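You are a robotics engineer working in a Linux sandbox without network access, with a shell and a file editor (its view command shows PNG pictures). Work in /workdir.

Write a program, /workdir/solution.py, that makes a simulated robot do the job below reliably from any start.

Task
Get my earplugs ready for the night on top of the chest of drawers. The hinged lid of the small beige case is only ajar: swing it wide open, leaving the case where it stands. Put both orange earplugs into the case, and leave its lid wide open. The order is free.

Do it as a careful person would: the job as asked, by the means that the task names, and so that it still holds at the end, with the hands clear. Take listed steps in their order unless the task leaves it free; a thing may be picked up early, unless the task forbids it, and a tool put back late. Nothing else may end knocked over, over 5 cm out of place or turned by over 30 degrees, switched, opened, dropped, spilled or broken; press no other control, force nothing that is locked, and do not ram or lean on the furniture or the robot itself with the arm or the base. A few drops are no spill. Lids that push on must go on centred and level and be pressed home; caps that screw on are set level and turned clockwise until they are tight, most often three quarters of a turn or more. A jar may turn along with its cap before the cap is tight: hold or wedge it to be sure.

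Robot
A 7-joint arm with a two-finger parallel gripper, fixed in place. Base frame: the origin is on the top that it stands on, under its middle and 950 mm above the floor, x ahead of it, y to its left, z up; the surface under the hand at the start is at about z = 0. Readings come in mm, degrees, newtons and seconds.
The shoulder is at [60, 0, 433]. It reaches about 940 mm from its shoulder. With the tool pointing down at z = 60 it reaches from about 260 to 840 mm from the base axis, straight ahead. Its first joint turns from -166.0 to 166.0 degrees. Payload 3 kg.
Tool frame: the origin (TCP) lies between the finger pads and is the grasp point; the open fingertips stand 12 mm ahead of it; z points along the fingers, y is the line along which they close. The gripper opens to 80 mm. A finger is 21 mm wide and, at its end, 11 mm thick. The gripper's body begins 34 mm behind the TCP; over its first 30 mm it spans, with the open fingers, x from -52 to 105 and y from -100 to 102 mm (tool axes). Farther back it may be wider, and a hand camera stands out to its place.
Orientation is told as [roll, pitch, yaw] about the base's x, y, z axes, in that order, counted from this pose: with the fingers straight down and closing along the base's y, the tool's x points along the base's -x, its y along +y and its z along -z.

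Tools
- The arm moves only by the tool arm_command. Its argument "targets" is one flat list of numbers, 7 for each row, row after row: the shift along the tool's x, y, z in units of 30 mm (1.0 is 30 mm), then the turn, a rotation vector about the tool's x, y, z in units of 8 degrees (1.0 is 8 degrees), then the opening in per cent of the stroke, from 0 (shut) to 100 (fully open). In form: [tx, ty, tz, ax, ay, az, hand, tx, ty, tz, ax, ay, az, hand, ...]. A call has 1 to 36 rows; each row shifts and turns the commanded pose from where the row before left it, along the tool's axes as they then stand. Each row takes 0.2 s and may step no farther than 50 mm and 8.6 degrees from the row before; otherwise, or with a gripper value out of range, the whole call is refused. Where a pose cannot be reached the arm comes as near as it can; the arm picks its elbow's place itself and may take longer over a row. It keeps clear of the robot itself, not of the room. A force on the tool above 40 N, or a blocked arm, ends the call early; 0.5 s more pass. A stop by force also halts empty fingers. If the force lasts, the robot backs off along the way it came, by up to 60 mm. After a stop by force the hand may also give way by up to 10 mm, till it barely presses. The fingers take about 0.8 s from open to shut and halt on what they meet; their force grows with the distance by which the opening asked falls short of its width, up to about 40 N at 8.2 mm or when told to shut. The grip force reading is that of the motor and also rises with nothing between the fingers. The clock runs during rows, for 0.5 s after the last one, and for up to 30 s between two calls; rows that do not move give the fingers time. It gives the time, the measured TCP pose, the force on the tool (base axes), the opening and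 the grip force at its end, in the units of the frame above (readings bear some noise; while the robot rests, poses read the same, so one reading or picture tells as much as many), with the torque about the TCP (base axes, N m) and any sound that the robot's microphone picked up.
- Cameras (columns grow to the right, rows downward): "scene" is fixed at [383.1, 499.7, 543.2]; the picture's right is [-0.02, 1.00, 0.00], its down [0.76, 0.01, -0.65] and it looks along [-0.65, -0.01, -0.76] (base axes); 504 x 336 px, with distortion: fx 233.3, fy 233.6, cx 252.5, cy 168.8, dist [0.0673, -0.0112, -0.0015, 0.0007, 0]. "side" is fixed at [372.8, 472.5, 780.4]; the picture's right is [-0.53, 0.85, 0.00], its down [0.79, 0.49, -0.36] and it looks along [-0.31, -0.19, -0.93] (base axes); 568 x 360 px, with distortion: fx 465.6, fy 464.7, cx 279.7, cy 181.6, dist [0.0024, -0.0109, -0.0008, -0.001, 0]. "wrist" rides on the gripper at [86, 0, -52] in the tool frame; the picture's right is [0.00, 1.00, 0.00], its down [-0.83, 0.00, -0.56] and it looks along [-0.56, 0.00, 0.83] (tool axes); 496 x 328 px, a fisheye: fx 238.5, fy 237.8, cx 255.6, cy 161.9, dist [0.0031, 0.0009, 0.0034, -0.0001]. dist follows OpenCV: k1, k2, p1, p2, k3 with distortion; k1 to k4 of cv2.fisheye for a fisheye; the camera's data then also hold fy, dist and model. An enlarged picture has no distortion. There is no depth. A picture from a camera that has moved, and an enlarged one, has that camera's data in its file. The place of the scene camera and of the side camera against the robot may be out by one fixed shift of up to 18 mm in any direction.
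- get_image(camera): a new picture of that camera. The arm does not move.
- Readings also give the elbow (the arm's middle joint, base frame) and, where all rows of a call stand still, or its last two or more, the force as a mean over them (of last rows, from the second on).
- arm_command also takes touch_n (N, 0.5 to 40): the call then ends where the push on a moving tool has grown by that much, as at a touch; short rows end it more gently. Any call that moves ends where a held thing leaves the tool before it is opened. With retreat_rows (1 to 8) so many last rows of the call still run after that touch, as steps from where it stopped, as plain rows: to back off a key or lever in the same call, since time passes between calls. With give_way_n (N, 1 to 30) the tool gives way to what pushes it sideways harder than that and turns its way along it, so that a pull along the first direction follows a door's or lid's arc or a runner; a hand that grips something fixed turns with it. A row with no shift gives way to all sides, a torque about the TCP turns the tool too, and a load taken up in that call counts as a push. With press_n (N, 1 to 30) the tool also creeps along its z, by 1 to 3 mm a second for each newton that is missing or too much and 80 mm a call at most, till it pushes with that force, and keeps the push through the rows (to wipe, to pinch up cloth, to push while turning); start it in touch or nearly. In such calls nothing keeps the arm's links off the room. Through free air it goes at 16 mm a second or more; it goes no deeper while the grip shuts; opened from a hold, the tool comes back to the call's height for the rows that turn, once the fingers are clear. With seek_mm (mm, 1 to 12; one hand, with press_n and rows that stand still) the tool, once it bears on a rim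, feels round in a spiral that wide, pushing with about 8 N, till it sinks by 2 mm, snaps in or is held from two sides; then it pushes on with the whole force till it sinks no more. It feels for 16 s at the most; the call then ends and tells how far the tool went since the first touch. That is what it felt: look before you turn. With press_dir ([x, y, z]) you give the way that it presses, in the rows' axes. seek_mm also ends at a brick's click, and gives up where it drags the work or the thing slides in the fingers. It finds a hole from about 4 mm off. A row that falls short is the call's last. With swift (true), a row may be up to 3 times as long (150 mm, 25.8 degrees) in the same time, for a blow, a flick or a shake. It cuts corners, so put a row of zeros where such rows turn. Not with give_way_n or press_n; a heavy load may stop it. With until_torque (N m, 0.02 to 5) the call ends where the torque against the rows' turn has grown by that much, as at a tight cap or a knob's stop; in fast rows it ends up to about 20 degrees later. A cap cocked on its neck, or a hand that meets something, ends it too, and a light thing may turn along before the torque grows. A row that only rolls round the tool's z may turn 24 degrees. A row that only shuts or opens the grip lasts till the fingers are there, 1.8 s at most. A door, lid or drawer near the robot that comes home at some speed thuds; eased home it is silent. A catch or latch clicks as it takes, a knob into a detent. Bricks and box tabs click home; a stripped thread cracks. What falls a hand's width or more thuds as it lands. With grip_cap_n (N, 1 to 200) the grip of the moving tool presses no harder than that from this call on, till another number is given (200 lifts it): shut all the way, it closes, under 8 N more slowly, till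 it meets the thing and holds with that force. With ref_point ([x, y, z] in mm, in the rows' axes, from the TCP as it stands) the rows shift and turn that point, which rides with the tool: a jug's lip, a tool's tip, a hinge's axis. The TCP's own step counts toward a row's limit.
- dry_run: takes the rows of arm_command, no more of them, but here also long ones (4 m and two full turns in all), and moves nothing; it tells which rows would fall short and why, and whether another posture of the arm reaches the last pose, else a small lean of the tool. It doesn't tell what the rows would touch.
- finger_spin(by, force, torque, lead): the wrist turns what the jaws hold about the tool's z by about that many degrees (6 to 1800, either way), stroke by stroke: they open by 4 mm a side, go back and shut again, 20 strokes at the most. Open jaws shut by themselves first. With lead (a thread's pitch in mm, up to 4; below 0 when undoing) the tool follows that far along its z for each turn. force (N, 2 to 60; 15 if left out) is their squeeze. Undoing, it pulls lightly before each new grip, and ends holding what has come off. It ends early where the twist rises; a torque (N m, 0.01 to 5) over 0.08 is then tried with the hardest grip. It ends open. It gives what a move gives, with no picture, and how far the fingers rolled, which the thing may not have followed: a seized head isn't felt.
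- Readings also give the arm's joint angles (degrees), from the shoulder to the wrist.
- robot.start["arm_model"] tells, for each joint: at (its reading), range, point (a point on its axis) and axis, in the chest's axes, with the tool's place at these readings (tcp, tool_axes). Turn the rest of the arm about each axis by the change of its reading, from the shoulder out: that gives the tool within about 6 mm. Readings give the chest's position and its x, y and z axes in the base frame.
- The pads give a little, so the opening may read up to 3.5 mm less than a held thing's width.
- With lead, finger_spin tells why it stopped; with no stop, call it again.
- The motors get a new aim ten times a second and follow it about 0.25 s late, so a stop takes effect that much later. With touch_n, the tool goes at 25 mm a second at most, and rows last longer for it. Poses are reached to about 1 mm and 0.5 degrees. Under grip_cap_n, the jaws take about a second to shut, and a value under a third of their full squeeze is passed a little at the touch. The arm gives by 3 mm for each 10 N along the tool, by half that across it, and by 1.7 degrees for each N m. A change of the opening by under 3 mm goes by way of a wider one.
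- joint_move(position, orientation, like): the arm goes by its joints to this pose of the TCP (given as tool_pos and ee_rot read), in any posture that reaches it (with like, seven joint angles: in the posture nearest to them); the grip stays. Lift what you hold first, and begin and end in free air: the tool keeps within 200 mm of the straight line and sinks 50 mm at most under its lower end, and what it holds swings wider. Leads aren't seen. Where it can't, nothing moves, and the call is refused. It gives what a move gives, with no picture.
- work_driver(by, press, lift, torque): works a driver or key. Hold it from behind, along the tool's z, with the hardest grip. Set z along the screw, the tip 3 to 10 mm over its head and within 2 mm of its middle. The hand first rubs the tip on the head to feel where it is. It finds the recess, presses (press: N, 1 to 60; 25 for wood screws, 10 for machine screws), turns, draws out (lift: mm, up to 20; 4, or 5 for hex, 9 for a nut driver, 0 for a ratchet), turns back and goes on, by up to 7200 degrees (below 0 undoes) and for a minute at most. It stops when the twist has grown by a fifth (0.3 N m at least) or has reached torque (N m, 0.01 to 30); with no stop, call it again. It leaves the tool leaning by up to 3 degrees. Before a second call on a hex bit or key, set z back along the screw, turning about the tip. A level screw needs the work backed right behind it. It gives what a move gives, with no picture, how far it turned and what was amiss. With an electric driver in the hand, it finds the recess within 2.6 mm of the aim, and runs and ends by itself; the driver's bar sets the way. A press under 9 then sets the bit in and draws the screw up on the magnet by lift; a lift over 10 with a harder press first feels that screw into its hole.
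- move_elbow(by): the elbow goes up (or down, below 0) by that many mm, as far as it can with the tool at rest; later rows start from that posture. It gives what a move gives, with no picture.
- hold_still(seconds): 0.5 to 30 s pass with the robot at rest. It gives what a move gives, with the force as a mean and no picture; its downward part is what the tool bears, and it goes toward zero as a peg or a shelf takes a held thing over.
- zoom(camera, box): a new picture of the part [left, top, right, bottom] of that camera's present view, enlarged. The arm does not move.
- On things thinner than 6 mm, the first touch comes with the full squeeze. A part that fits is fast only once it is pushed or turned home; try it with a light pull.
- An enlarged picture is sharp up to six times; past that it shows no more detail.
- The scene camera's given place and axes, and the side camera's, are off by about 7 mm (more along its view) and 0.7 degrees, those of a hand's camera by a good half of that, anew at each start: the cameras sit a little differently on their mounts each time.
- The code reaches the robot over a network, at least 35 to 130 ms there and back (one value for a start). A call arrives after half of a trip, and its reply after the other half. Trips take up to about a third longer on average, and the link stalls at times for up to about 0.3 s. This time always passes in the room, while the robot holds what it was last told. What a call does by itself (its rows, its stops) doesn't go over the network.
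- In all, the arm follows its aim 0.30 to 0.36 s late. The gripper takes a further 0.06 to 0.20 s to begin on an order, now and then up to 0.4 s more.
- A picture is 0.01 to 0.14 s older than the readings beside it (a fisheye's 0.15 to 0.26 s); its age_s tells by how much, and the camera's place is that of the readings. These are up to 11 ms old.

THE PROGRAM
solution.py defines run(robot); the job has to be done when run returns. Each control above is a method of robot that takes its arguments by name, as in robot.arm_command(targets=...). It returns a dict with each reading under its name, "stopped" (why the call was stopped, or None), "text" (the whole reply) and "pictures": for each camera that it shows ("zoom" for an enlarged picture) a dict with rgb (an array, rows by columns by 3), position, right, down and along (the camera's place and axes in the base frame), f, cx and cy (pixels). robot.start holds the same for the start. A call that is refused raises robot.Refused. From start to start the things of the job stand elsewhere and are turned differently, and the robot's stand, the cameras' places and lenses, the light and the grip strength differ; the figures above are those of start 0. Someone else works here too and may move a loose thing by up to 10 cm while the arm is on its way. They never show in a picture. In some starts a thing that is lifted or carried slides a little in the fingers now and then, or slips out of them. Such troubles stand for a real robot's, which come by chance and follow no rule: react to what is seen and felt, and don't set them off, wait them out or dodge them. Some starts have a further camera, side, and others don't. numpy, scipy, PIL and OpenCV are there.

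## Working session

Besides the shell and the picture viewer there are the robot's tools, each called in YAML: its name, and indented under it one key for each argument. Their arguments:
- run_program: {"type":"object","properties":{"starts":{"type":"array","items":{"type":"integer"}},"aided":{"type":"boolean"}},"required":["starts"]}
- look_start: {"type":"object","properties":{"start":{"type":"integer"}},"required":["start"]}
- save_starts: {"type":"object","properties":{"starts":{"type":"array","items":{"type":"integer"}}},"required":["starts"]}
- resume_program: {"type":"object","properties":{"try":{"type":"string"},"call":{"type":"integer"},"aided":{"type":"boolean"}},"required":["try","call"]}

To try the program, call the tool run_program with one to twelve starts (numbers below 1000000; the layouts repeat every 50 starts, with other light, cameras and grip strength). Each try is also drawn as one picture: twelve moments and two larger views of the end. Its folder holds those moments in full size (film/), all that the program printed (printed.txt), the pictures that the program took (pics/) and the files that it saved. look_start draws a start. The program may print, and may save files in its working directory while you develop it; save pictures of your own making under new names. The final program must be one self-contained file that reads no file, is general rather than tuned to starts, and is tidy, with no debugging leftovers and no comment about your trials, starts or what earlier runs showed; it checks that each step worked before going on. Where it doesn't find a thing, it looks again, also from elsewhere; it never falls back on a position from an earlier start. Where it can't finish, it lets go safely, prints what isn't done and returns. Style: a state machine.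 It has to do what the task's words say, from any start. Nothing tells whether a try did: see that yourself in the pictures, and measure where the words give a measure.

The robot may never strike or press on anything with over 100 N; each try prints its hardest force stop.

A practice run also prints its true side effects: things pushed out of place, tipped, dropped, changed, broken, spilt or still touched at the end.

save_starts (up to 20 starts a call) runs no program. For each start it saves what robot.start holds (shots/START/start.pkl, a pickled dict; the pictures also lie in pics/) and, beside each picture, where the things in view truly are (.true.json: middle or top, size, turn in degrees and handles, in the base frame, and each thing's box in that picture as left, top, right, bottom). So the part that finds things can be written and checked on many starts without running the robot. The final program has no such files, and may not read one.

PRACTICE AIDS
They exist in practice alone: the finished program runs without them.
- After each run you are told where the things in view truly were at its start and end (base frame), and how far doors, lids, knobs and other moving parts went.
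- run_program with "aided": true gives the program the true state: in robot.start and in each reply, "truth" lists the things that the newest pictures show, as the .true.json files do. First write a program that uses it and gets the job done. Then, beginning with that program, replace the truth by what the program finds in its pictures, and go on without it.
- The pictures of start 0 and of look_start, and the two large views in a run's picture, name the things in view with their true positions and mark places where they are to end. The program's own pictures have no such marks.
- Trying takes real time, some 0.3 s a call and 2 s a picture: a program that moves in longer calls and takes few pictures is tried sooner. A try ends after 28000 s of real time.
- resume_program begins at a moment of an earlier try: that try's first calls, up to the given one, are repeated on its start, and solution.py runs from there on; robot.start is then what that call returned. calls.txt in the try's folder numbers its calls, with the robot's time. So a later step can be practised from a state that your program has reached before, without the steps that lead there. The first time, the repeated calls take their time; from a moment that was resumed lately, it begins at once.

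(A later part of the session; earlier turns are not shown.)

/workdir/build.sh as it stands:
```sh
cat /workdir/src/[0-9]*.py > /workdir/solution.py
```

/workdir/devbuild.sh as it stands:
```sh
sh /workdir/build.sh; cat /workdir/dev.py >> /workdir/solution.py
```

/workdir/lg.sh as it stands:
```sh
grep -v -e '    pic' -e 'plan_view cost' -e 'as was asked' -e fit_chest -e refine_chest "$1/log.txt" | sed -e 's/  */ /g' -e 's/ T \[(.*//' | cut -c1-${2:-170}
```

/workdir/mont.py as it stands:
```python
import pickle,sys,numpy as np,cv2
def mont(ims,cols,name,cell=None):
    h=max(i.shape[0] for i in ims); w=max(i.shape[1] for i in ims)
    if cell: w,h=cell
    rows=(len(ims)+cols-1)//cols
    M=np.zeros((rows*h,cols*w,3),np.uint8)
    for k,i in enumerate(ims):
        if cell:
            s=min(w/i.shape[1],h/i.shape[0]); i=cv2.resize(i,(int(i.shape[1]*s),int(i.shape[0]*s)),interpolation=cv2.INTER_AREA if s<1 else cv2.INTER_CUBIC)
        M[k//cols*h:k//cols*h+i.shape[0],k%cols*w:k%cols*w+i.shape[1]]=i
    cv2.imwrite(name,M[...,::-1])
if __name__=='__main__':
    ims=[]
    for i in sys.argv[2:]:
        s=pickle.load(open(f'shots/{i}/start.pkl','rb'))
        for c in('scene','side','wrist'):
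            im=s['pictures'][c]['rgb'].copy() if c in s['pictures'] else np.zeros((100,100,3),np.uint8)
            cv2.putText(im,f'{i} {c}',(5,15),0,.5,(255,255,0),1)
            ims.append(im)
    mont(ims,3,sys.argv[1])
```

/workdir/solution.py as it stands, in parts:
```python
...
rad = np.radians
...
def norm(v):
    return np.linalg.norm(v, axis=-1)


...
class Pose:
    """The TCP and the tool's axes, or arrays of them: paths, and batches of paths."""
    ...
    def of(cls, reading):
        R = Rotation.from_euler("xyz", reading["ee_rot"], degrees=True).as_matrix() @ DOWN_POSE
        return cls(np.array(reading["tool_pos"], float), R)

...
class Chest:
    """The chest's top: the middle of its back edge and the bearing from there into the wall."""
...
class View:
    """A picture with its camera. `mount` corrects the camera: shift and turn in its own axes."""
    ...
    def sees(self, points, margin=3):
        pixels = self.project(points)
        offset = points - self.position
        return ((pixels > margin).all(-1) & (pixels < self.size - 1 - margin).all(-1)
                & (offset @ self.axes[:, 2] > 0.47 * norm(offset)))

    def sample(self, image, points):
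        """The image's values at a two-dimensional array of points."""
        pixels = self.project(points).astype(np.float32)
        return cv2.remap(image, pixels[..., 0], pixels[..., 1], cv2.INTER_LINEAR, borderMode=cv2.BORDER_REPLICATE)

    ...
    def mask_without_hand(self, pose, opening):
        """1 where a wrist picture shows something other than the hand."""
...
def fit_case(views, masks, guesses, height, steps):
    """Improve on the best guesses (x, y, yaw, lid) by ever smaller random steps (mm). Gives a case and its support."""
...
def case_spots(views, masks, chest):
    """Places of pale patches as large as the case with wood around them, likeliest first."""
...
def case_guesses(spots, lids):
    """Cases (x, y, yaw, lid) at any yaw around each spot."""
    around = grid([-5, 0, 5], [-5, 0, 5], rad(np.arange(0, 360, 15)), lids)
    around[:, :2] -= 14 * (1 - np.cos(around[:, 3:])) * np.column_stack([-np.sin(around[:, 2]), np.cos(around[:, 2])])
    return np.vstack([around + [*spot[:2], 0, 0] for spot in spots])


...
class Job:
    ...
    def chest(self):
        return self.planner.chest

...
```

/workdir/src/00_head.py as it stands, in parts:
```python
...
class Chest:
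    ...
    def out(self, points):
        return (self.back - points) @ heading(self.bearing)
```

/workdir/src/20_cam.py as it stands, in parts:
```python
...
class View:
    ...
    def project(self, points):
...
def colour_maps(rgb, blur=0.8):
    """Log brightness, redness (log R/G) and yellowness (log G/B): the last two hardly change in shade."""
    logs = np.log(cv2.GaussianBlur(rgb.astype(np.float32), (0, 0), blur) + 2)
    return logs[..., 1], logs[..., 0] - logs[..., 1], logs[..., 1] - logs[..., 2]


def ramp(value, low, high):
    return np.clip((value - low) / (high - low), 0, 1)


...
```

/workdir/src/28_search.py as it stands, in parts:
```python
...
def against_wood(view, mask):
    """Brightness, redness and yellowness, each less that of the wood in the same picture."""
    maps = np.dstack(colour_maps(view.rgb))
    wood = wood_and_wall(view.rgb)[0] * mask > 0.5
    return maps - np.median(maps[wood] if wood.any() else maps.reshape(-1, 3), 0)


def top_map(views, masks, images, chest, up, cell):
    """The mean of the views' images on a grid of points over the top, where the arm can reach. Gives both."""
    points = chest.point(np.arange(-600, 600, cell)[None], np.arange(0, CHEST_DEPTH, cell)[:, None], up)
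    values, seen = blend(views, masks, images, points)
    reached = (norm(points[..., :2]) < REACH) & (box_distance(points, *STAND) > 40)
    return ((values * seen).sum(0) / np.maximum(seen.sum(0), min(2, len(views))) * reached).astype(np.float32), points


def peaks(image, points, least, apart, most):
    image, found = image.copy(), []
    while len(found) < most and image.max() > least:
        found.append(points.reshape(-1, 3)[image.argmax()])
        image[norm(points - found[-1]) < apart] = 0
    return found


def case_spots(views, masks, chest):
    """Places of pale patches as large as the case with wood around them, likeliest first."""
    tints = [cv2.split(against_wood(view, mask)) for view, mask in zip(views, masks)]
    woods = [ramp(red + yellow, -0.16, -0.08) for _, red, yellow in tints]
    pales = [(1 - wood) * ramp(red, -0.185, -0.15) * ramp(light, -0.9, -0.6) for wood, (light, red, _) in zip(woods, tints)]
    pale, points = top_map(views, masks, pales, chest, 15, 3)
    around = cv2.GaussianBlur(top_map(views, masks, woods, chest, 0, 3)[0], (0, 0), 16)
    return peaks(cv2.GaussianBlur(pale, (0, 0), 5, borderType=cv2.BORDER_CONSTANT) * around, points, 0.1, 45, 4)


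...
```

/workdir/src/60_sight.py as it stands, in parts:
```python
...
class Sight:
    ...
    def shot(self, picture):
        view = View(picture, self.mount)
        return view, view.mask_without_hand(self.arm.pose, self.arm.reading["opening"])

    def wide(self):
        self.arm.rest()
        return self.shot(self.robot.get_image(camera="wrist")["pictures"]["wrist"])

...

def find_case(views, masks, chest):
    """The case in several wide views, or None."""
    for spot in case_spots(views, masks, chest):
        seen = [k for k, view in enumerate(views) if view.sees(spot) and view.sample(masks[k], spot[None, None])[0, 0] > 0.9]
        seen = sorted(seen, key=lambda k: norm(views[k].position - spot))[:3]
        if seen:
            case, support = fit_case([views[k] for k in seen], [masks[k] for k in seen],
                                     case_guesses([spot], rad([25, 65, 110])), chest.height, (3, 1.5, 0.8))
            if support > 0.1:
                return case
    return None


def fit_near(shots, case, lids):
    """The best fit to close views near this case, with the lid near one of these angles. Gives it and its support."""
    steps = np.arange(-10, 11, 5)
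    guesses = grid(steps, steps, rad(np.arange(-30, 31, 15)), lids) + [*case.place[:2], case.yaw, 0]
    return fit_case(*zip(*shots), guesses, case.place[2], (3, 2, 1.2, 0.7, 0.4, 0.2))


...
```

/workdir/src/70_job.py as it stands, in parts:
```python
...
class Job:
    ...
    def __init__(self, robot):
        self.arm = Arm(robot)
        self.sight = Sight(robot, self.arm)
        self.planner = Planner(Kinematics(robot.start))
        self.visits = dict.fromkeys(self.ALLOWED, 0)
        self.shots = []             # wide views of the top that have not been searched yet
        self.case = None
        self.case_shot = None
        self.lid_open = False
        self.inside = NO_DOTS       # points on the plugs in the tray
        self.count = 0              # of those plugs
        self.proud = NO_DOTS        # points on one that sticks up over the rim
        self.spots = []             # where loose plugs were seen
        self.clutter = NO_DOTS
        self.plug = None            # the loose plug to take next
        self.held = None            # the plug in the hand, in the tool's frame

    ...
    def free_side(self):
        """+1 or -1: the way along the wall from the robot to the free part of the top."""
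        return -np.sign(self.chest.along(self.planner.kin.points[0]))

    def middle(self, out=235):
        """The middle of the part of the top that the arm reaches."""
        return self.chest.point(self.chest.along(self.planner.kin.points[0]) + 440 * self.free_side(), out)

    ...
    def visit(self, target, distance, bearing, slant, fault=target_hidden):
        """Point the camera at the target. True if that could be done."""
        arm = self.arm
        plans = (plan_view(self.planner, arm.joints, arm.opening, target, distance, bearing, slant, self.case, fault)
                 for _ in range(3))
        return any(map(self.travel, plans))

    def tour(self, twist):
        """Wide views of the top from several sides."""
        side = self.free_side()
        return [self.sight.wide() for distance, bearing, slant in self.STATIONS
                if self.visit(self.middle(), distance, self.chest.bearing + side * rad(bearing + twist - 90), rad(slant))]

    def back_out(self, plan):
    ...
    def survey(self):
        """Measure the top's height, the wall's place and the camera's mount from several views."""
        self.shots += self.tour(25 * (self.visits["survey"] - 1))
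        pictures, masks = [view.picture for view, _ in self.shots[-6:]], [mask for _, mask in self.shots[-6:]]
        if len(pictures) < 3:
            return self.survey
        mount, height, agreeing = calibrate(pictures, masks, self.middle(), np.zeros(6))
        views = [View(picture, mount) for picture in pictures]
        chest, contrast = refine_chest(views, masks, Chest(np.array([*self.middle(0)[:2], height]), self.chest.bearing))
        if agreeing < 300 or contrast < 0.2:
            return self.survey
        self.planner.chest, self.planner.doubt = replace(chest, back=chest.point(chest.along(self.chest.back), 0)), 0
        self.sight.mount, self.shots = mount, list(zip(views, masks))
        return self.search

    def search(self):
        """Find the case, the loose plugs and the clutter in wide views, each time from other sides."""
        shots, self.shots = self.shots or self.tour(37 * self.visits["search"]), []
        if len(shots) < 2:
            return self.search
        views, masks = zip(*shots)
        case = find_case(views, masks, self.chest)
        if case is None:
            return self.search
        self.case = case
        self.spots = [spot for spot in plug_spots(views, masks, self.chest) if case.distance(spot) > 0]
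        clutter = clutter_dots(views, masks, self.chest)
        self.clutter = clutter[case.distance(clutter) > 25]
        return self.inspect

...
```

run_program:
  starts: [101,102,103,108,109,111,112,113,114,115,116,119]
  aided: true

```text
start 101: the program ran to its end; ended at 264 s after 123 calls; force stops 0; side effects: none; picture: runs/030_start101/film.png
truly, at the start (base frame, mm): earplug case lid middle [144.0, 369.0, 28.0], turned to 29.6 degrees (shut 0.0, open 115.0); orange earplug middle [163.0, 445.0, 4.0], turned 135.0 degrees; beige earplug case middle [141.0, 372.0, 8.0], turned -143.0 degrees; orange earplug middle [276.0, 417.0, 4.0], turned 135.0 degrees; black usb charger middle [438.0, 354.0, 13.0], turned -135.0 degrees
truly, at the end (base frame, mm): earplug case lid middle [162.0, 345.0, 33.0], turned to 115.0 degrees (shut 0.0, open 115.0); orange earplug middle [135.0, 379.0, 9.0], turned 128.0 degrees; beige earplug case middle [142.0, 371.0, 8.0], turned -142.0 degrees; orange earplug middle [148.0, 368.0, 9.0], turned 152.0 degrees; black usb charger middle [438.0, 354.0, 13.0], turned -135.0 degrees
truly, parts that move: earplug case lid turns from 0 (shut) to 115 (open) degrees: 29.6 at the start, 29.3 to 115 on the way, 115 at the end
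Done: both earplugs lie in the case and its lid is wide open.
F V S i L i L i L i c P h D i c P h D i c W
areas [0.89, 1.84] stops 0 travelfail 0

start 102: the program ran to its end; ended at 233 s after 113 calls; force stops 0; side effects: none; picture: runs/030_start102/film.png
truly, at the start (base frame, mm): earplug case lid middle [383.0, -473.0, 178.0], turned to 29.6 degrees (shut 0.0, open 115.0); orange earplug middle [226.0, -368.0, 154.0], turned -135.0 degrees; beige earplug case middle [384.0, -477.0, 158.0], turned 17.0 degrees; orange earplug middle [255.0, -255.0, 154.0], turned -135.0 degrees; black usb charger middle [318.0, -92.0, 163.0], turned -45.0 degrees
truly, at the end (base frame, mm): earplug case lid middle [371.0, -445.0, 183.0], turned to 114.4 degrees (shut 0.0, open 115.0); orange earplug middle [380.0, -484.0, 159.0], turned 104.0 degrees; beige earplug case middle [381.0, -476.0, 158.0], turned 17.0 degrees; orange earplug middle [382.0, -468.0, 159.0], turned 97.0 degrees; black usb charger middle [318.0, -92.0, 163.0], turned -45.0 degrees
truly, parts that move: earplug case lid turns from 0 (shut) to 115 (open) degrees: 29.6 at the start, 29.4 to 114.4 on the way, 114.4 at the end; top chest drawer slides from 0 (shut) to 343 (open) mm: 0 at the start, 0 to 0 on the way, 0 at the end
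Done: both earplugs lie in the case and its lid is wide open.
F V S i L i L i c P h D i c P h D i c W
areas [1.03, 1.9] stops 0 travelfail 0

start 103: the program ran to its end; ended at 324 s after 140 calls; force stops 0; side effects: none; picture: runs/030_start103/film.png
truly, at the start (base frame, mm): earplug case lid middle [282.0, 266.0, 28.0], turned to 29.6 degrees (shut 0.0, open 115.0); orange earplug middle [430.0, 150.0, 4.0], turned 90.0 degrees; beige earplug case middle [286.0, 265.0, 8.0], turned 78.0 degrees; orange earplug middle [490.0, 50.0, 4.0], turned 90.0 degrees; black usb charger middle [560.0, -110.0, 13.0], turned 180.0 degrees; microfibre cloth middle [892.0, 70.0, -147.0]
truly, at the end (base frame, mm): earplug case lid middle [249.0, 271.0, 34.0], turned to 108.6 degrees (shut 0.0, open 115.0); orange earplug middle [286.0, 274.0, 9.0], turned 59.0 degrees; beige earplug case middle [277.0, 259.0, 8.0], turned 67.0 degrees; orange earplug middle [281.0, 262.0, 9.0], turned 82.0 degrees; black usb charger middle [560.0, -110.0, 13.0], turned 180.0 degrees
truly, parts that move: earplug case lid turns from 0 (shut) to 115 (open) degrees: 29.6 at the start, 29.6 to 108.6 on the way, 108.6 at the end; top chest drawer slides from 0 (shut) to 343 (open) mm: 0 at the start, 0 to 0 on the way, 0 at the end
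Done: both earplugs lie in the case and its lid is wide open.
F V S i L i L i L i L i c P h D i c P h D i c W
areas [0.72, 1.69] stops 0 travelfail 0

start 108: the program ran to its end; ended at 191 s after 89 calls; force stops 0; side effects: none; picture: runs/030_start108/film.png
truly, at the start (base frame, mm): earplug case lid middle [618.0, 73.0, 178.0], turned to 29.6 degrees (shut 0.0, open 115.0); orange earplug middle [420.0, -100.0, 154.0], turned -90.0 degrees; beige earplug case middle [615.0, 75.0, 158.0], turned -123.0 degrees; orange earplug middle [360.0, 0.0, 154.0], turned -90.0 degrees; black usb charger middle [290.0, 160.0, 163.0], turned 0.0 degrees; face cloth middle [819.0, 21.0, 153.0]
truly, at the end (base frame, mm): earplug case lid middle [644.0, 55.0, 183.0], turned to 111.9 degrees (shut 0.0, open 115.0); orange earplug middle [621.0, 76.0, 159.0], turned 180.0 degrees; beige earplug case middle [617.0, 73.0, 158.0], turned -123.0 degrees; orange earplug middle [608.0, 69.0, 159.0], turned -169.0 degrees; black usb charger middle [290.0, 160.0, 163.0], turned 0.0 degrees; face cloth middle [819.0, 21.0, 153.0]
truly, parts that move: earplug case lid turns from 0 (shut) to 115 (open) degrees: 29.6 at the start, 29.4 to 111.9 on the way, 111.9 at the end; top chest drawer slides from 0 (shut) to 343 (open) mm: 0 at the start, 0 to 0 on the way, 0 at the end; second chest drawer slides from 0 (shut) to 343 (open) mm: 0 at the start, 0 to 0 on the way, 0 at the end
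Done: both earplugs lie in the case and its lid is wide open.
F V S i L i c P h D i c P h D i c W
areas [0.98, 1.87] stops 0 travelfail 0

start 109: the program ran to its end; ended at 235 s after 109 calls; force stops 0; side effects: none; picture: runs/030_start109/film.png
truly, at the start (base frame, mm): earplug case lid middle [198.0, 385.0, 28.0], turned to 29.6 degrees (shut 0.0, open 115.0); orange earplug middle [163.0, 445.0, 4.0], turned 135.0 degrees; beige earplug case middle [202.0, 385.0, 8.0], turned 93.0 degrees; orange earplug middle [276.0, 417.0, 4.0], turned 135.0 degrees; black usb charger middle [438.0, 354.0, 13.0], turned -135.0 degrees
truly, at the end (base frame, mm): earplug case lid middle [168.0, 381.0, 33.0], turned to 113.7 degrees (shut 0.0, open 115.0); orange earplug middle [212.0, 384.0, 9.0], turned 111.0 degrees; beige earplug case middle [201.0, 383.0, 8.0], turned 93.0 degrees; orange earplug middle [202.0, 384.0, 9.0], turned 4.0 degrees; black usb charger middle [438.0, 354.0, 13.0], turned -135.0 degrees
truly, parts that move: earplug case lid turns from 0 (shut) to 115 (open) degrees: 29.6 at the start, 29.5 to 113.7 on the way, 113.7 at the end
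Done: both earplugs lie in the case and its lid is wide open.
F V S i L i L i c P h D i c P h D i c W
areas [0.97, 1.94] stops 0 travelfail 0

start 111: the program ran to its end; ended at 205 s after 103 calls; force stops 0; side effects: none; picture: runs/030_start111/film.png
truly, at the start (base frame, mm): earplug case lid middle [369.0, 474.0, 28.0], turned to 29.6 degrees (shut 0.0, open 115.0); orange earplug middle [198.0, 481.0, 4.0], turned 135.0 degrees; beige earplug case middle [371.0, 470.0, 8.0], turned 27.0 degrees; orange earplug middle [311.0, 453.0, 4.0], turned 135.0 degrees
truly, at the end (base frame, mm): earplug case lid middle [356.0, 501.0, 33.0], turned to 112.9 degrees (shut 0.0, open 115.0); orange earplug middle [379.0, 468.0, 9.0], turned 136.0 degrees; beige earplug case middle [371.0, 472.0, 8.0], turned 27.0 degrees; orange earplug middle [362.0, 479.0, 9.0], turned -68.0 degrees; black usb charger middle [474.0, 389.0, 13.0], turned -135.0 degrees
truly, parts that move: earplug case lid turns from 0 (shut) to 115 (open) degrees: 29.6 at the start, 29.5 to 112.9 on the way, 112.9 at the end; top chest drawer slides from 0 (shut) to 343 (open) mm: 0 at the start, 0 to 0 on the way, 0 at the end; second chest drawer slides from 0 (shut) to 343 (open) mm: 0 at the start, 0 to 0 on the way, 0 at the end
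Done: both earplugs lie in the case and its lid is wide open.
F V S i L i L i c P h D i c P h D i c W
areas [0.9, 2.07] stops 0 travelfail 0

start 112: the program ran to its end; ended at 222 s after 107 calls; force stops 0; side effects: none; picture: runs/030_start112/film.png
truly, at the start (base frame, mm): earplug case lid middle [484.0, 141.0, 178.0], turned to 29.6 degrees (shut 0.0, open 115.0); orange earplug middle [420.0, -100.0, 154.0], turned -90.0 degrees; beige earplug case middle [484.0, 145.0, 158.0], turned -176.0 degrees; orange earplug middle [360.0, 0.0, 154.0], turned -90.0 degrees; face cloth middle [819.0, 21.0, 153.0]; black usb charger middle [290.0, 160.0, 163.0], turned 0.0 degrees; top chest drawer middle [600.0, 54.0, 10.0], slid to 0.0 (shut 0.0, open 343.0)
truly, at the end (base frame, mm): earplug case lid middle [486.0, 111.0, 183.0], turned to 114.5 degrees (shut 0.0, open 115.0); orange earplug middle [475.0, 150.0, 159.0], turned -55.0 degrees; beige earplug case middle [483.0, 144.0, 158.0], turned -176.0 degrees; orange earplug middle [487.0, 134.0, 159.0], turned 106.0 degrees; black usb charger middle [290.0, 160.0, 163.0], turned 0.0 degrees
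truly, parts that move: earplug case lid turns from 0 (shut) to 115 (open) degrees: 29.6 at the start, 29.3 to 114.5 on the way, 114.5 at the end; top chest drawer slides from 0 (shut) to 343 (open) mm: 0 at the start, 0 to 0 on the way, 0 at the end; second chest drawer slides from 0 (shut) to 343 (open) mm: 0 at the start, 0 to 0 on the way, 0 at the end
Done: both earplugs lie in the case and its lid is wide open.
F V S i L i L i c P h D i c P h D i c W
areas [0.94, 1.98] stops 0 travelfail 0

start 113: the program ran to its end; ended at 237 s after 119 calls; force stops 0; side effects: none; picture: runs/030_start113/film.png
truly, at the start (base frame, mm): earplug case lid middle [567.0, 178.0, 178.0], turned to 29.6 degrees (shut 0.0, open 115.0); orange earplug middle [420.0, -100.0, 154.0], turned -90.0 degrees; beige earplug case middle [563.0, 176.0, 158.0], turned -67.0 degrees; orange earplug middle [360.0, 0.0, 154.0], turned -90.0 degrees; black usb charger middle [290.0, 160.0, 163.0], turned 0.0 degrees; face cloth middle [819.0, 21.0, 153.0]; top chest drawer middle [600.0, 54.0, 10.0], slid to 0.0 (shut 0.0, open 343.0)
truly, at the end (base frame, mm): earplug case lid middle [596.0, 188.0, 183.0], turned to 114.3 degrees (shut 0.0, open 115.0); orange earplug middle [574.0, 163.0, 159.0], turned 102.0 degrees; beige earplug case middle [566.0, 176.0, 158.0], turned -68.0 degrees; orange earplug middle [558.0, 180.0, 159.0], turned -161.0 degrees; black usb charger middle [290.0, 160.0, 163.0], turned 0.0 degrees; face cloth middle [819.0, 21.0, 153.0]
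truly, parts that move: earplug case lid turns from 0 (shut) to 115 (open) degrees: 29.6 at the start, 29.6 to 114.3 on the way, 114.3 at the end; top chest drawer slides from 0 (shut) to 343 (open) mm: 0 at the start, 0 to 0 on the way, 0 at the end; second chest drawer slides from 0 (shut) to 343 (open) mm: 0 at the start, 0 to 0 on the way, 0 at the end
Done: both earplugs lie in the case and its lid is wide open.
F V S i S i L i L i c P h D i c P h D i c W
areas [0.96, 1.86] stops 0 travelfail 0

start 114: the program ran to its end; ended at 222 s after 102 calls; force stops 0; side effects: none; picture: runs/030_start114/film.png
truly, at the start (base frame, mm): earplug case lid middle [507.0, 136.0, 178.0], turned to 29.6 degrees (shut 0.0, open 115.0); orange earplug middle [420.0, -100.0, 154.0], turned -90.0 degrees; beige earplug case middle [504.0, 133.0, 158.0], turned -41.0 degrees; orange earplug middle [360.0, 0.0, 154.0], turned -90.0 degrees; black usb charger middle [290.0, 160.0, 163.0], turned 0.0 degrees
truly, at the end (base frame, mm): earplug case lid middle [524.0, 158.0, 183.0], turned to 114.2 degrees (shut 0.0, open 115.0); orange earplug middle [507.0, 126.0, 159.0], turned -113.0 degrees; beige earplug case middle [503.0, 133.0, 158.0], turned -40.0 degrees; orange earplug middle [509.0, 142.0, 159.0], turned 49.0 degrees; black usb charger middle [290.0, 160.0, 163.0], turned 0.0 degrees
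truly, parts that move: earplug case lid turns from 0 (shut) to 115 (open) degrees: 29.6 at the start, 29.3 to 114.2 on the way, 114.2 at the end; top chest drawer slides from 0 (shut) to 343 (open) mm: 0 at the start, 0 to 0 on the way, 0 at the end; second chest drawer slides from 0 (shut) to 343 (open) mm: 0 at the start, 0 to 0 on the way, 0 at the end
Done: both earplugs lie in the case and its lid is wide open.
F V S i L i L i c P h D i c P h D i c W
areas [0.87, 1.88] stops 0 travelfail 0

start 115: the program ran to its end; ended at 239 s after 112 calls; force stops 0; side effects: none; picture: runs/030_start115/film.png
truly, at the start (base frame, mm): earplug case lid middle [66.0, 341.0, 28.0], turned to 29.6 degrees (shut 0.0, open 115.0); orange earplug middle [198.0, 481.0, 4.0], turned 135.0 degrees; beige earplug case middle [64.0, 338.0, 8.0], turned -37.0 degrees; orange earplug middle [311.0, 453.0, 4.0], turned 135.0 degrees; black usb charger middle [474.0, 389.0, 13.0], turned -135.0 degrees; face cloth middle [2.0, 113.0, 3.0]; top chest drawer middle [180.0, 244.0, -140.0], slid to 0.0 (shut 0.0, open 343.0)
truly, at the end (base frame, mm): earplug case lid middle [84.0, 367.0, 33.0], turned to 114.5 degrees (shut 0.0, open 115.0); orange earplug middle [59.0, 345.0, 9.0], turned 177.0 degrees; beige earplug case middle [65.0, 340.0, 8.0], turned -37.0 degrees; orange earplug middle [70.0, 337.0, 9.0], turned 172.0 degrees; black usb charger middle [474.0, 389.0, 13.0], turned -135.0 degrees
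truly, parts that move: earplug case lid turns from 0 (shut) to 115 (open) degrees: 29.6 at the start, 29.5 to 114.5 on the way, 114.5 at the end; top chest drawer slides from 0 (shut) to 343 (open) mm: 0 at the start, 0 to 0 on the way, 0 at the end; second chest drawer slides from 0 (shut) to 343 (open) mm: 0 at the start, 0 to 0 on the way, 0 at the end
Done: both earplugs lie in the case and its lid is wide open.
F V S i L i L i c P h D i c P h D i c W
areas [0.94, 1.94] stops 0 travelfail 0

start 116: the program ran to its end; ended at 219 s after 104 calls; force stops 0; side effects: none; picture: runs/030_start116/film.png
truly, at the start (base frame, mm): earplug case lid middle [300.0, 327.0, 28.0], turned to 29.6 degrees (shut 0.0, open 115.0); orange earplug middle [198.0, 481.0, 4.0], turned 135.0 degrees; beige earplug case middle [296.0, 327.0, 8.0], turned -84.0 degrees; orange earplug middle [311.0, 453.0, 4.0], turned 135.0 degrees; black usb charger middle [474.0, 389.0, 13.0], turned -135.0 degrees
truly, at the end (base frame, mm): earplug case lid middle [332.0, 330.0, 33.0], turned to 115.0 degrees (shut 0.0, open 115.0); orange earplug middle [290.0, 328.0, 9.0], turned -12.0 degrees; beige earplug case middle [299.0, 327.0, 8.0], turned -84.0 degrees; orange earplug middle [307.0, 322.0, 9.0], turned -7.0 degrees; black usb charger middle [474.0, 389.0, 13.0], turned -135.0 degrees
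truly, parts that move: earplug case lid turns from 0 (shut) to 115 (open) degrees: 29.6 at the start, 29.4 to 115 on the way, 115 at the end; top chest drawer slides from 0 (shut) to 343 (open) mm: 0 at the start, 0 to 0 on the way, 0 at the end; second chest drawer slides from 0 (shut) to 343 (open) mm: 0 at the start, 0 to 0 on the way, 0 at the end
Done: both earplugs lie in the case and its lid is wide open.
F V S i L i L i c P h D i c P h D i c W
areas [1.04, 1.99] stops 0 travelfail 0

start 119: the program ran to its end; ended at 366 s after 166 calls; force stops 0; side effects: none; picture: runs/030_start119/film.png
truly, at the start (base frame, mm): earplug case lid middle [101.0, 511.0, 28.0], turned to 29.6 degrees (shut 0.0, open 115.0); orange earplug middle [163.0, 445.0, 4.0], turned 135.0 degrees; beige earplug case middle [97.0, 513.0, 8.0], turned -115.0 degrees; orange earplug middle [276.0, 417.0, 4.0], turned 135.0 degrees; black usb charger middle [438.0, 354.0, 13.0], turned -135.0 degrees
truly, at the end (base frame, mm): earplug case lid middle [128.0, 499.0, 33.0], turned to 113.5 degrees (shut 0.0, open 115.0); orange earplug middle [102.0, 508.0, 9.0], turned 160.0 degrees; beige earplug case middle [98.0, 512.0, 8.0], turned -115.0 degrees; orange earplug middle [92.0, 517.0, 9.0], turned 6.0 degrees; black usb charger middle [438.0, 354.0, 13.0], turned -135.0 degrees
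truly, parts that move: earplug case lid turns from 0 (shut) to 115 (open) degrees: 29.6 at the start, 29.2 to 113.5 on the way, 113.5 at the end
Done: both earplugs lie in the case and its lid is wide open.
F V S i L i L i L i L i c P h D i c P h D i c W
areas [0.9, 1.86] stops 0 travelfail 0
```

```bash
cd /workdir; sh lg.sh runs/030_start113 190 | head -16; for d in runs/030_* runs/028_* runs/025_*; do echo $(basename $d) $(grep -m1 plug_spots $d/log.txt | sed 's/\.0//g;s/plug_spots//;s/(.*//'); done | awk '{$1=$1};1' | cut -c1-90
```

```text
find_chest call 0 t 0.0
survey call 0 t 0.0
 calibrate [-4.9 -0.9 2.6] [0.4 0.1 0.6] z 148.6 n 1173 (5.3s)
search call 13 t 21.9
 fit_case 3v [308.4 143. 148.6] yaw -130.6 lid 85.7 ERR [ -69.1 -247.3 -1.4] -63.6 56.1 sup -0.21 (1.8s)
 fit_case 3v [292.6 163.8 148.6] yaw -3.6 lid 46.3 ERR [ -94.4 -253.7 -1.4] 63.4 16.7 sup 0.18 (1.7s)
 plug_spots [[363.0, -1.0, 153.0], [423.0, -102.0, 153.0]] (0.7s)
inspect call 13 t 21.9
 fit_case 1v [289.2 153.2 148.6] yaw -2.7 lid 17.6 ERR [ -86. -260.9 -1.4] 64.3 -12.0 sup -0.16 (0.8s)
search call 17 t 41.2
 fit_case 3v [564.8 175.3 148.6] yaw -67.6 lid 26.7 ERR [ 1.3 1.4 -1.4] -0.6 -2.9 sup 0.58 (1.6s)
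 plug_spots [[423.0, -102.0, 153.0], [362.0, -1.0, 153.0]] (0.6s)
inspect call 33 t 63.5
 fit_case 1v [563.1 175.5 148.6] yaw -67.7 lid 31.1 ERR [ 0.6 -0.1 -1.4] -0.7 1.5 sup 0.71 (0.7s)
 in_tray amount 0.00
open_lid call 37 t 71.5
030_start101 [[161, 445, 4], [273, 417, 4]]
030_start102 [[254, -256, 153], [227, -369, 153]]
030_start103 [[430, 150, 4], [488, 51, 4]]
030_start108 [[362, -1, 154], [422, -100, 154]]
030_start109 [[160, 443, 3], [273, 415, 3]]
030_start111 [[310, 451, 3], [197, 478, 3]]
030_start112 [[363, 1, 154], [422, -100, 154]]
030_start113 [[363, -1, 153], [423, -102, 153]]
030_start114 [[363, -1, 154], [423, -102, 154]]
030_start115 [[309, 452, 4], [196, 479, 4]]
030_start116 [[310, 450, 3], [197, 478, 3]]
030_start119 [[161, 444, 4], [273, 416, 4]]
028_start4 [[309, 450, 4], [197, 479, 4]]
028_start42 [[344, 415, 4], [231, 443, 4]]
028_start46 [[196, 479, 3], [309, 452, 3]]
028_start48 [[273, 417, 4], [160, 445, 4]]
028_start5 [[256, -258, 154], [228, -370, 154]]
028_start6 [[196, 478, 4], [309, 450, 4]]
025_start10 [[424, -100, 154], [364, -1, 154]]
025_start19 [[273, 415, 4], [160, 444, 4]]
025_start3 [[428, 151, 3], [489, 51, 3]]
025_start4 [[310, 450, 3], [197, 480, 3]]
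025_start46 [[195, 479, 4], [308, 452, 4]]
025_start48 [[159, 445, 3], [273, 416, 3]]
025_start5 [[228, -369, 154], [257, -258, 154]]
025_start7 [[361, -2, 153], [423, -101, 153]]
```

```bash
cd /workdir; python - <<'E'
p='src/60_sight.py'; s=open(p).read()
a=s.index('def find_case'); b=s.index('def fit_near')
s=s[:a]+'''def find_case(views, masks, chest):
    """The case in several wide views, or None."""
    best, least = None, 0.1
    for spot in case_spots(views, masks, chest):
        seen = [(view, mask) for view, mask in zip(views, masks) if view.sees(spot) and view.sample(mask, spot[None, None]) > 0.9]
        seen = sorted(seen, key=lambda shot: norm(shot[0].position - spot))[:3]
        if seen and least < 0.4:
            case, support = fit_case(*zip(*seen), case_guesses([spot], rad([25, 65, 110])), chest.height, (3, 1.5, 0.8))
            if support > least:
                best, least = case, support
    return best


'''+s[b:]
open(p,'w').write(s)
E
sh build.sh
cat > t_dbg.py <<'E'
import pickle,glob,re,sys
from solution import *
import solution
np.set_printoptions(precision=0,suppress=True,linewidth=190)
def load(d,n=4):
    D=pickle.load(open(d+'/shots.pkl','rb')); S=[s for s in D['shots'] if 'model' in s[1]][:n]; mount=D['shots'][-1][3]
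    views=[View(s[1],mount) for s in S]; masks=[v.mask_without_hand(Pose.of(s[2]),s[2]['opening']) for v,s in zip(views,S)]
    return views,masks,Chest(*D['chest']),S
if __name__=='__main__':
  for d in sorted(glob.glob('runs/030_start*')):
    views,masks,ch,S=load(d); T=np.array(S[0][4]['beige earplug case'][0]['centre'])
    sp=case_spots(views,masks,ch); c=find_case(views,masks,ch)
    print(d[9:],[round(norm((s-T)[:2])) for s in sp],c and round(norm((c.place-T)[:2])),[int(v.sees(T)) for v in views])
E
python t_dbg.py
```

```text
start101 [1, 382, 359, 266] 1 [1, 1, 1, 1]
start102 [3, 478, 263, 375] 1 [1, 1, 1, 1]
start103 [6, 549, 412, 423] 1 [1, 0, 1, 1]
start108 [5, 122, 287, 325] 2 [1, 1, 1, 1]
start109 [3, 324, 301, 248] 1 [1, 1, 1, 1]
start111 [1, 191, 320, 160] 1 [1, 1, 1, 1]
start112 [1, 154, 136, 177] 1 [1, 1, 1, 1]
start113 [214, 270, 105, 225] 271 [1, 1, 1, 0]
start114 [1, 142, 164, 206] 2 [1, 1, 1, 1]
start115 [4, 297, 496, 479] 1 [1, 1, 1, 1]
start116 [5, 283, 275, 164] 1 [1, 1, 1, 1]
start119 [1, 441, 411, 404] 1 [1, 1, 1, 1]
```

```bash
cd /workdir; cat > t_dbg2.py <<'E'
from t_dbg import *
from mont import mont
views,masks,ch,S=load(sys.argv[1]); T=np.array(S[0][4]['beige earplug case'][0]['centre'])
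ims=[v.rgb.copy() for v in views]
for v,m in zip(views,masks):
    a=against_wood(v,m); print(v.project(T),(v.sample(a,(T+[0,0,15])[None,None])[0,0]*100),v.sample(m,T[None,None]), np.exp(np.median(colour_maps(v.rgb)[0])))
mont(ims,2,'v/a.png',cell=(496,328))
E
python t_dbg2.py runs/030_start113; python t_dbg2.py runs/030_start114 >b.txt; cat b.txt; python t_dbg2.py runs/030_start113 >/dev/null
```

```text
[412. 209.] [ 13. -13. -21.] [[1.]] 88.40267
[326. 307.] [ 10. -11. -18.] [[1.]] 83.11123
[453.  37.] [ -3.  -7. -15.] [[1.]] 81.33852
[155. -30.] [ 4. -1. -7.] [[1.]] 85.68913
[329. 163.] [ 57. -16. -26.] [[1.]] 93.6965
[301. 211.] [ 33. -13. -21.] [[1.]] 91.09803
[313.  84.] [ 50. -16. -26.] [[1.]] 91.296234
[200.  88.] [ 43. -14. -22.] [[1.]] 86.50422
```

View /workdir/v/a.png

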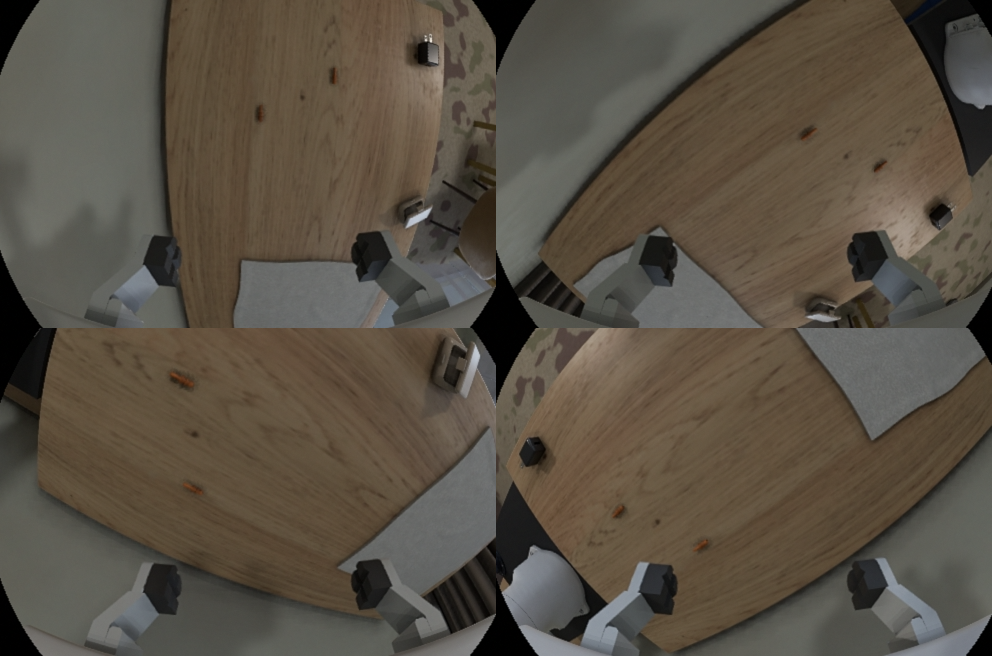

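```bash
cd /workdir; cat > t_dbg2.py <<'E'
from t_dbg import *
for d in sorted(glob.glob('runs/0[23]*_start*')):
    try: views,masks,ch,S=load(d); T=np.array(S[0][4]['beige earplug case'][0]['centre'])
    except Exception as e: continue
    tints = [cv2.split(against_wood(view, mask)) for view, mask in zip(views, masks)]
    woods = [ramp(red + yellow, -0.16, -0.08) for _, red, yellow in tints]
    pales = [(1 - wood) * ramp(red, -0.185, -0.15) * ramp(light, -0.9, -0.6) for wood, (light, red, _) in zip(woods, tints)]
    pale, points = top_map(views, masks, pales, ch, 15, 3)
    around = cv2.GaussianBlur(top_map(views, masks, woods, ch, 0, 3)[0], (0, 0), 16)
    im=cv2.GaussianBlur(pale, (0, 0), 5, borderType=cv2.BORDER_CONSTANT) * around
    P=peaks(im, points, 0.03, 45, 12); v=[im.ravel()[norm(points.reshape(-1,3)-p).argmin()] for p in P]
    k=[i for i,p in enumerate(P) if norm((p-T)[:2])<25]
    if not k or k[0]>0 or v[0]<0.33: print(d[5:],k,np.round(np.array(v)*100)[:8],round(ch.out(T)))
E
python t_dbg2.py
```

```text
030_start113 [4] [40. 38. 38. 37. 34. 33. 32. 31.] 417
```

```bash
cd /workdir; python - <<'E'
p='src/28_search.py'; s=open(p).read()
s=s.replace("points, 0.1, 45, 4)","points, 0.1, 45, 8)"); open(p,'w').write(s)
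p='src/70_job.py'; s=open(p).read()
def rep(a,b):
    global s
    assert s.count(a)==1,(s.count(a),a)
    s=s.replace(a,b)
rep('''    def tour(self, twist):
        """Wide views of the top from several sides."""
        side = self.free_side()
        return [self.sight.wide() for distance, bearing, slant in self.STATIONS
                if self.visit(self.middle(), distance, self.chest.bearing + side * rad(bearing + twist - 90), rad(slant))]
''','''    def tour(self):
        """Wide views of the top from several sides; each tour looks from other places than the ones before."""
        side, twist, target = self.free_side(), 37 * self.tours, self.middle((235, 235, 320, 150)[self.tours % 4])
        self.tours += 1
        return [self.sight.wide() for distance, bearing, slant in self.STATIONS
                if self.visit(target, distance, self.chest.bearing + side * rad(bearing + twist - 90), rad(slant))]
''')
rep('self.tour(25 * (self.visits["survey"] - 1))','self.tour()')
rep('self.tour(37 * self.visits["search"])','self.tour()')
rep('''        self.shots = []  ''','''        self.tours = 0
        self.shots = []  ''')
open(p,'w').write(s)
E
sh devbuild.sh; python t_dbg.py | grep 113
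```

```text
start113 [214, 270, 105, 225, 9, 83, 363, 151] 2 [1, 1, 1, 0]
```

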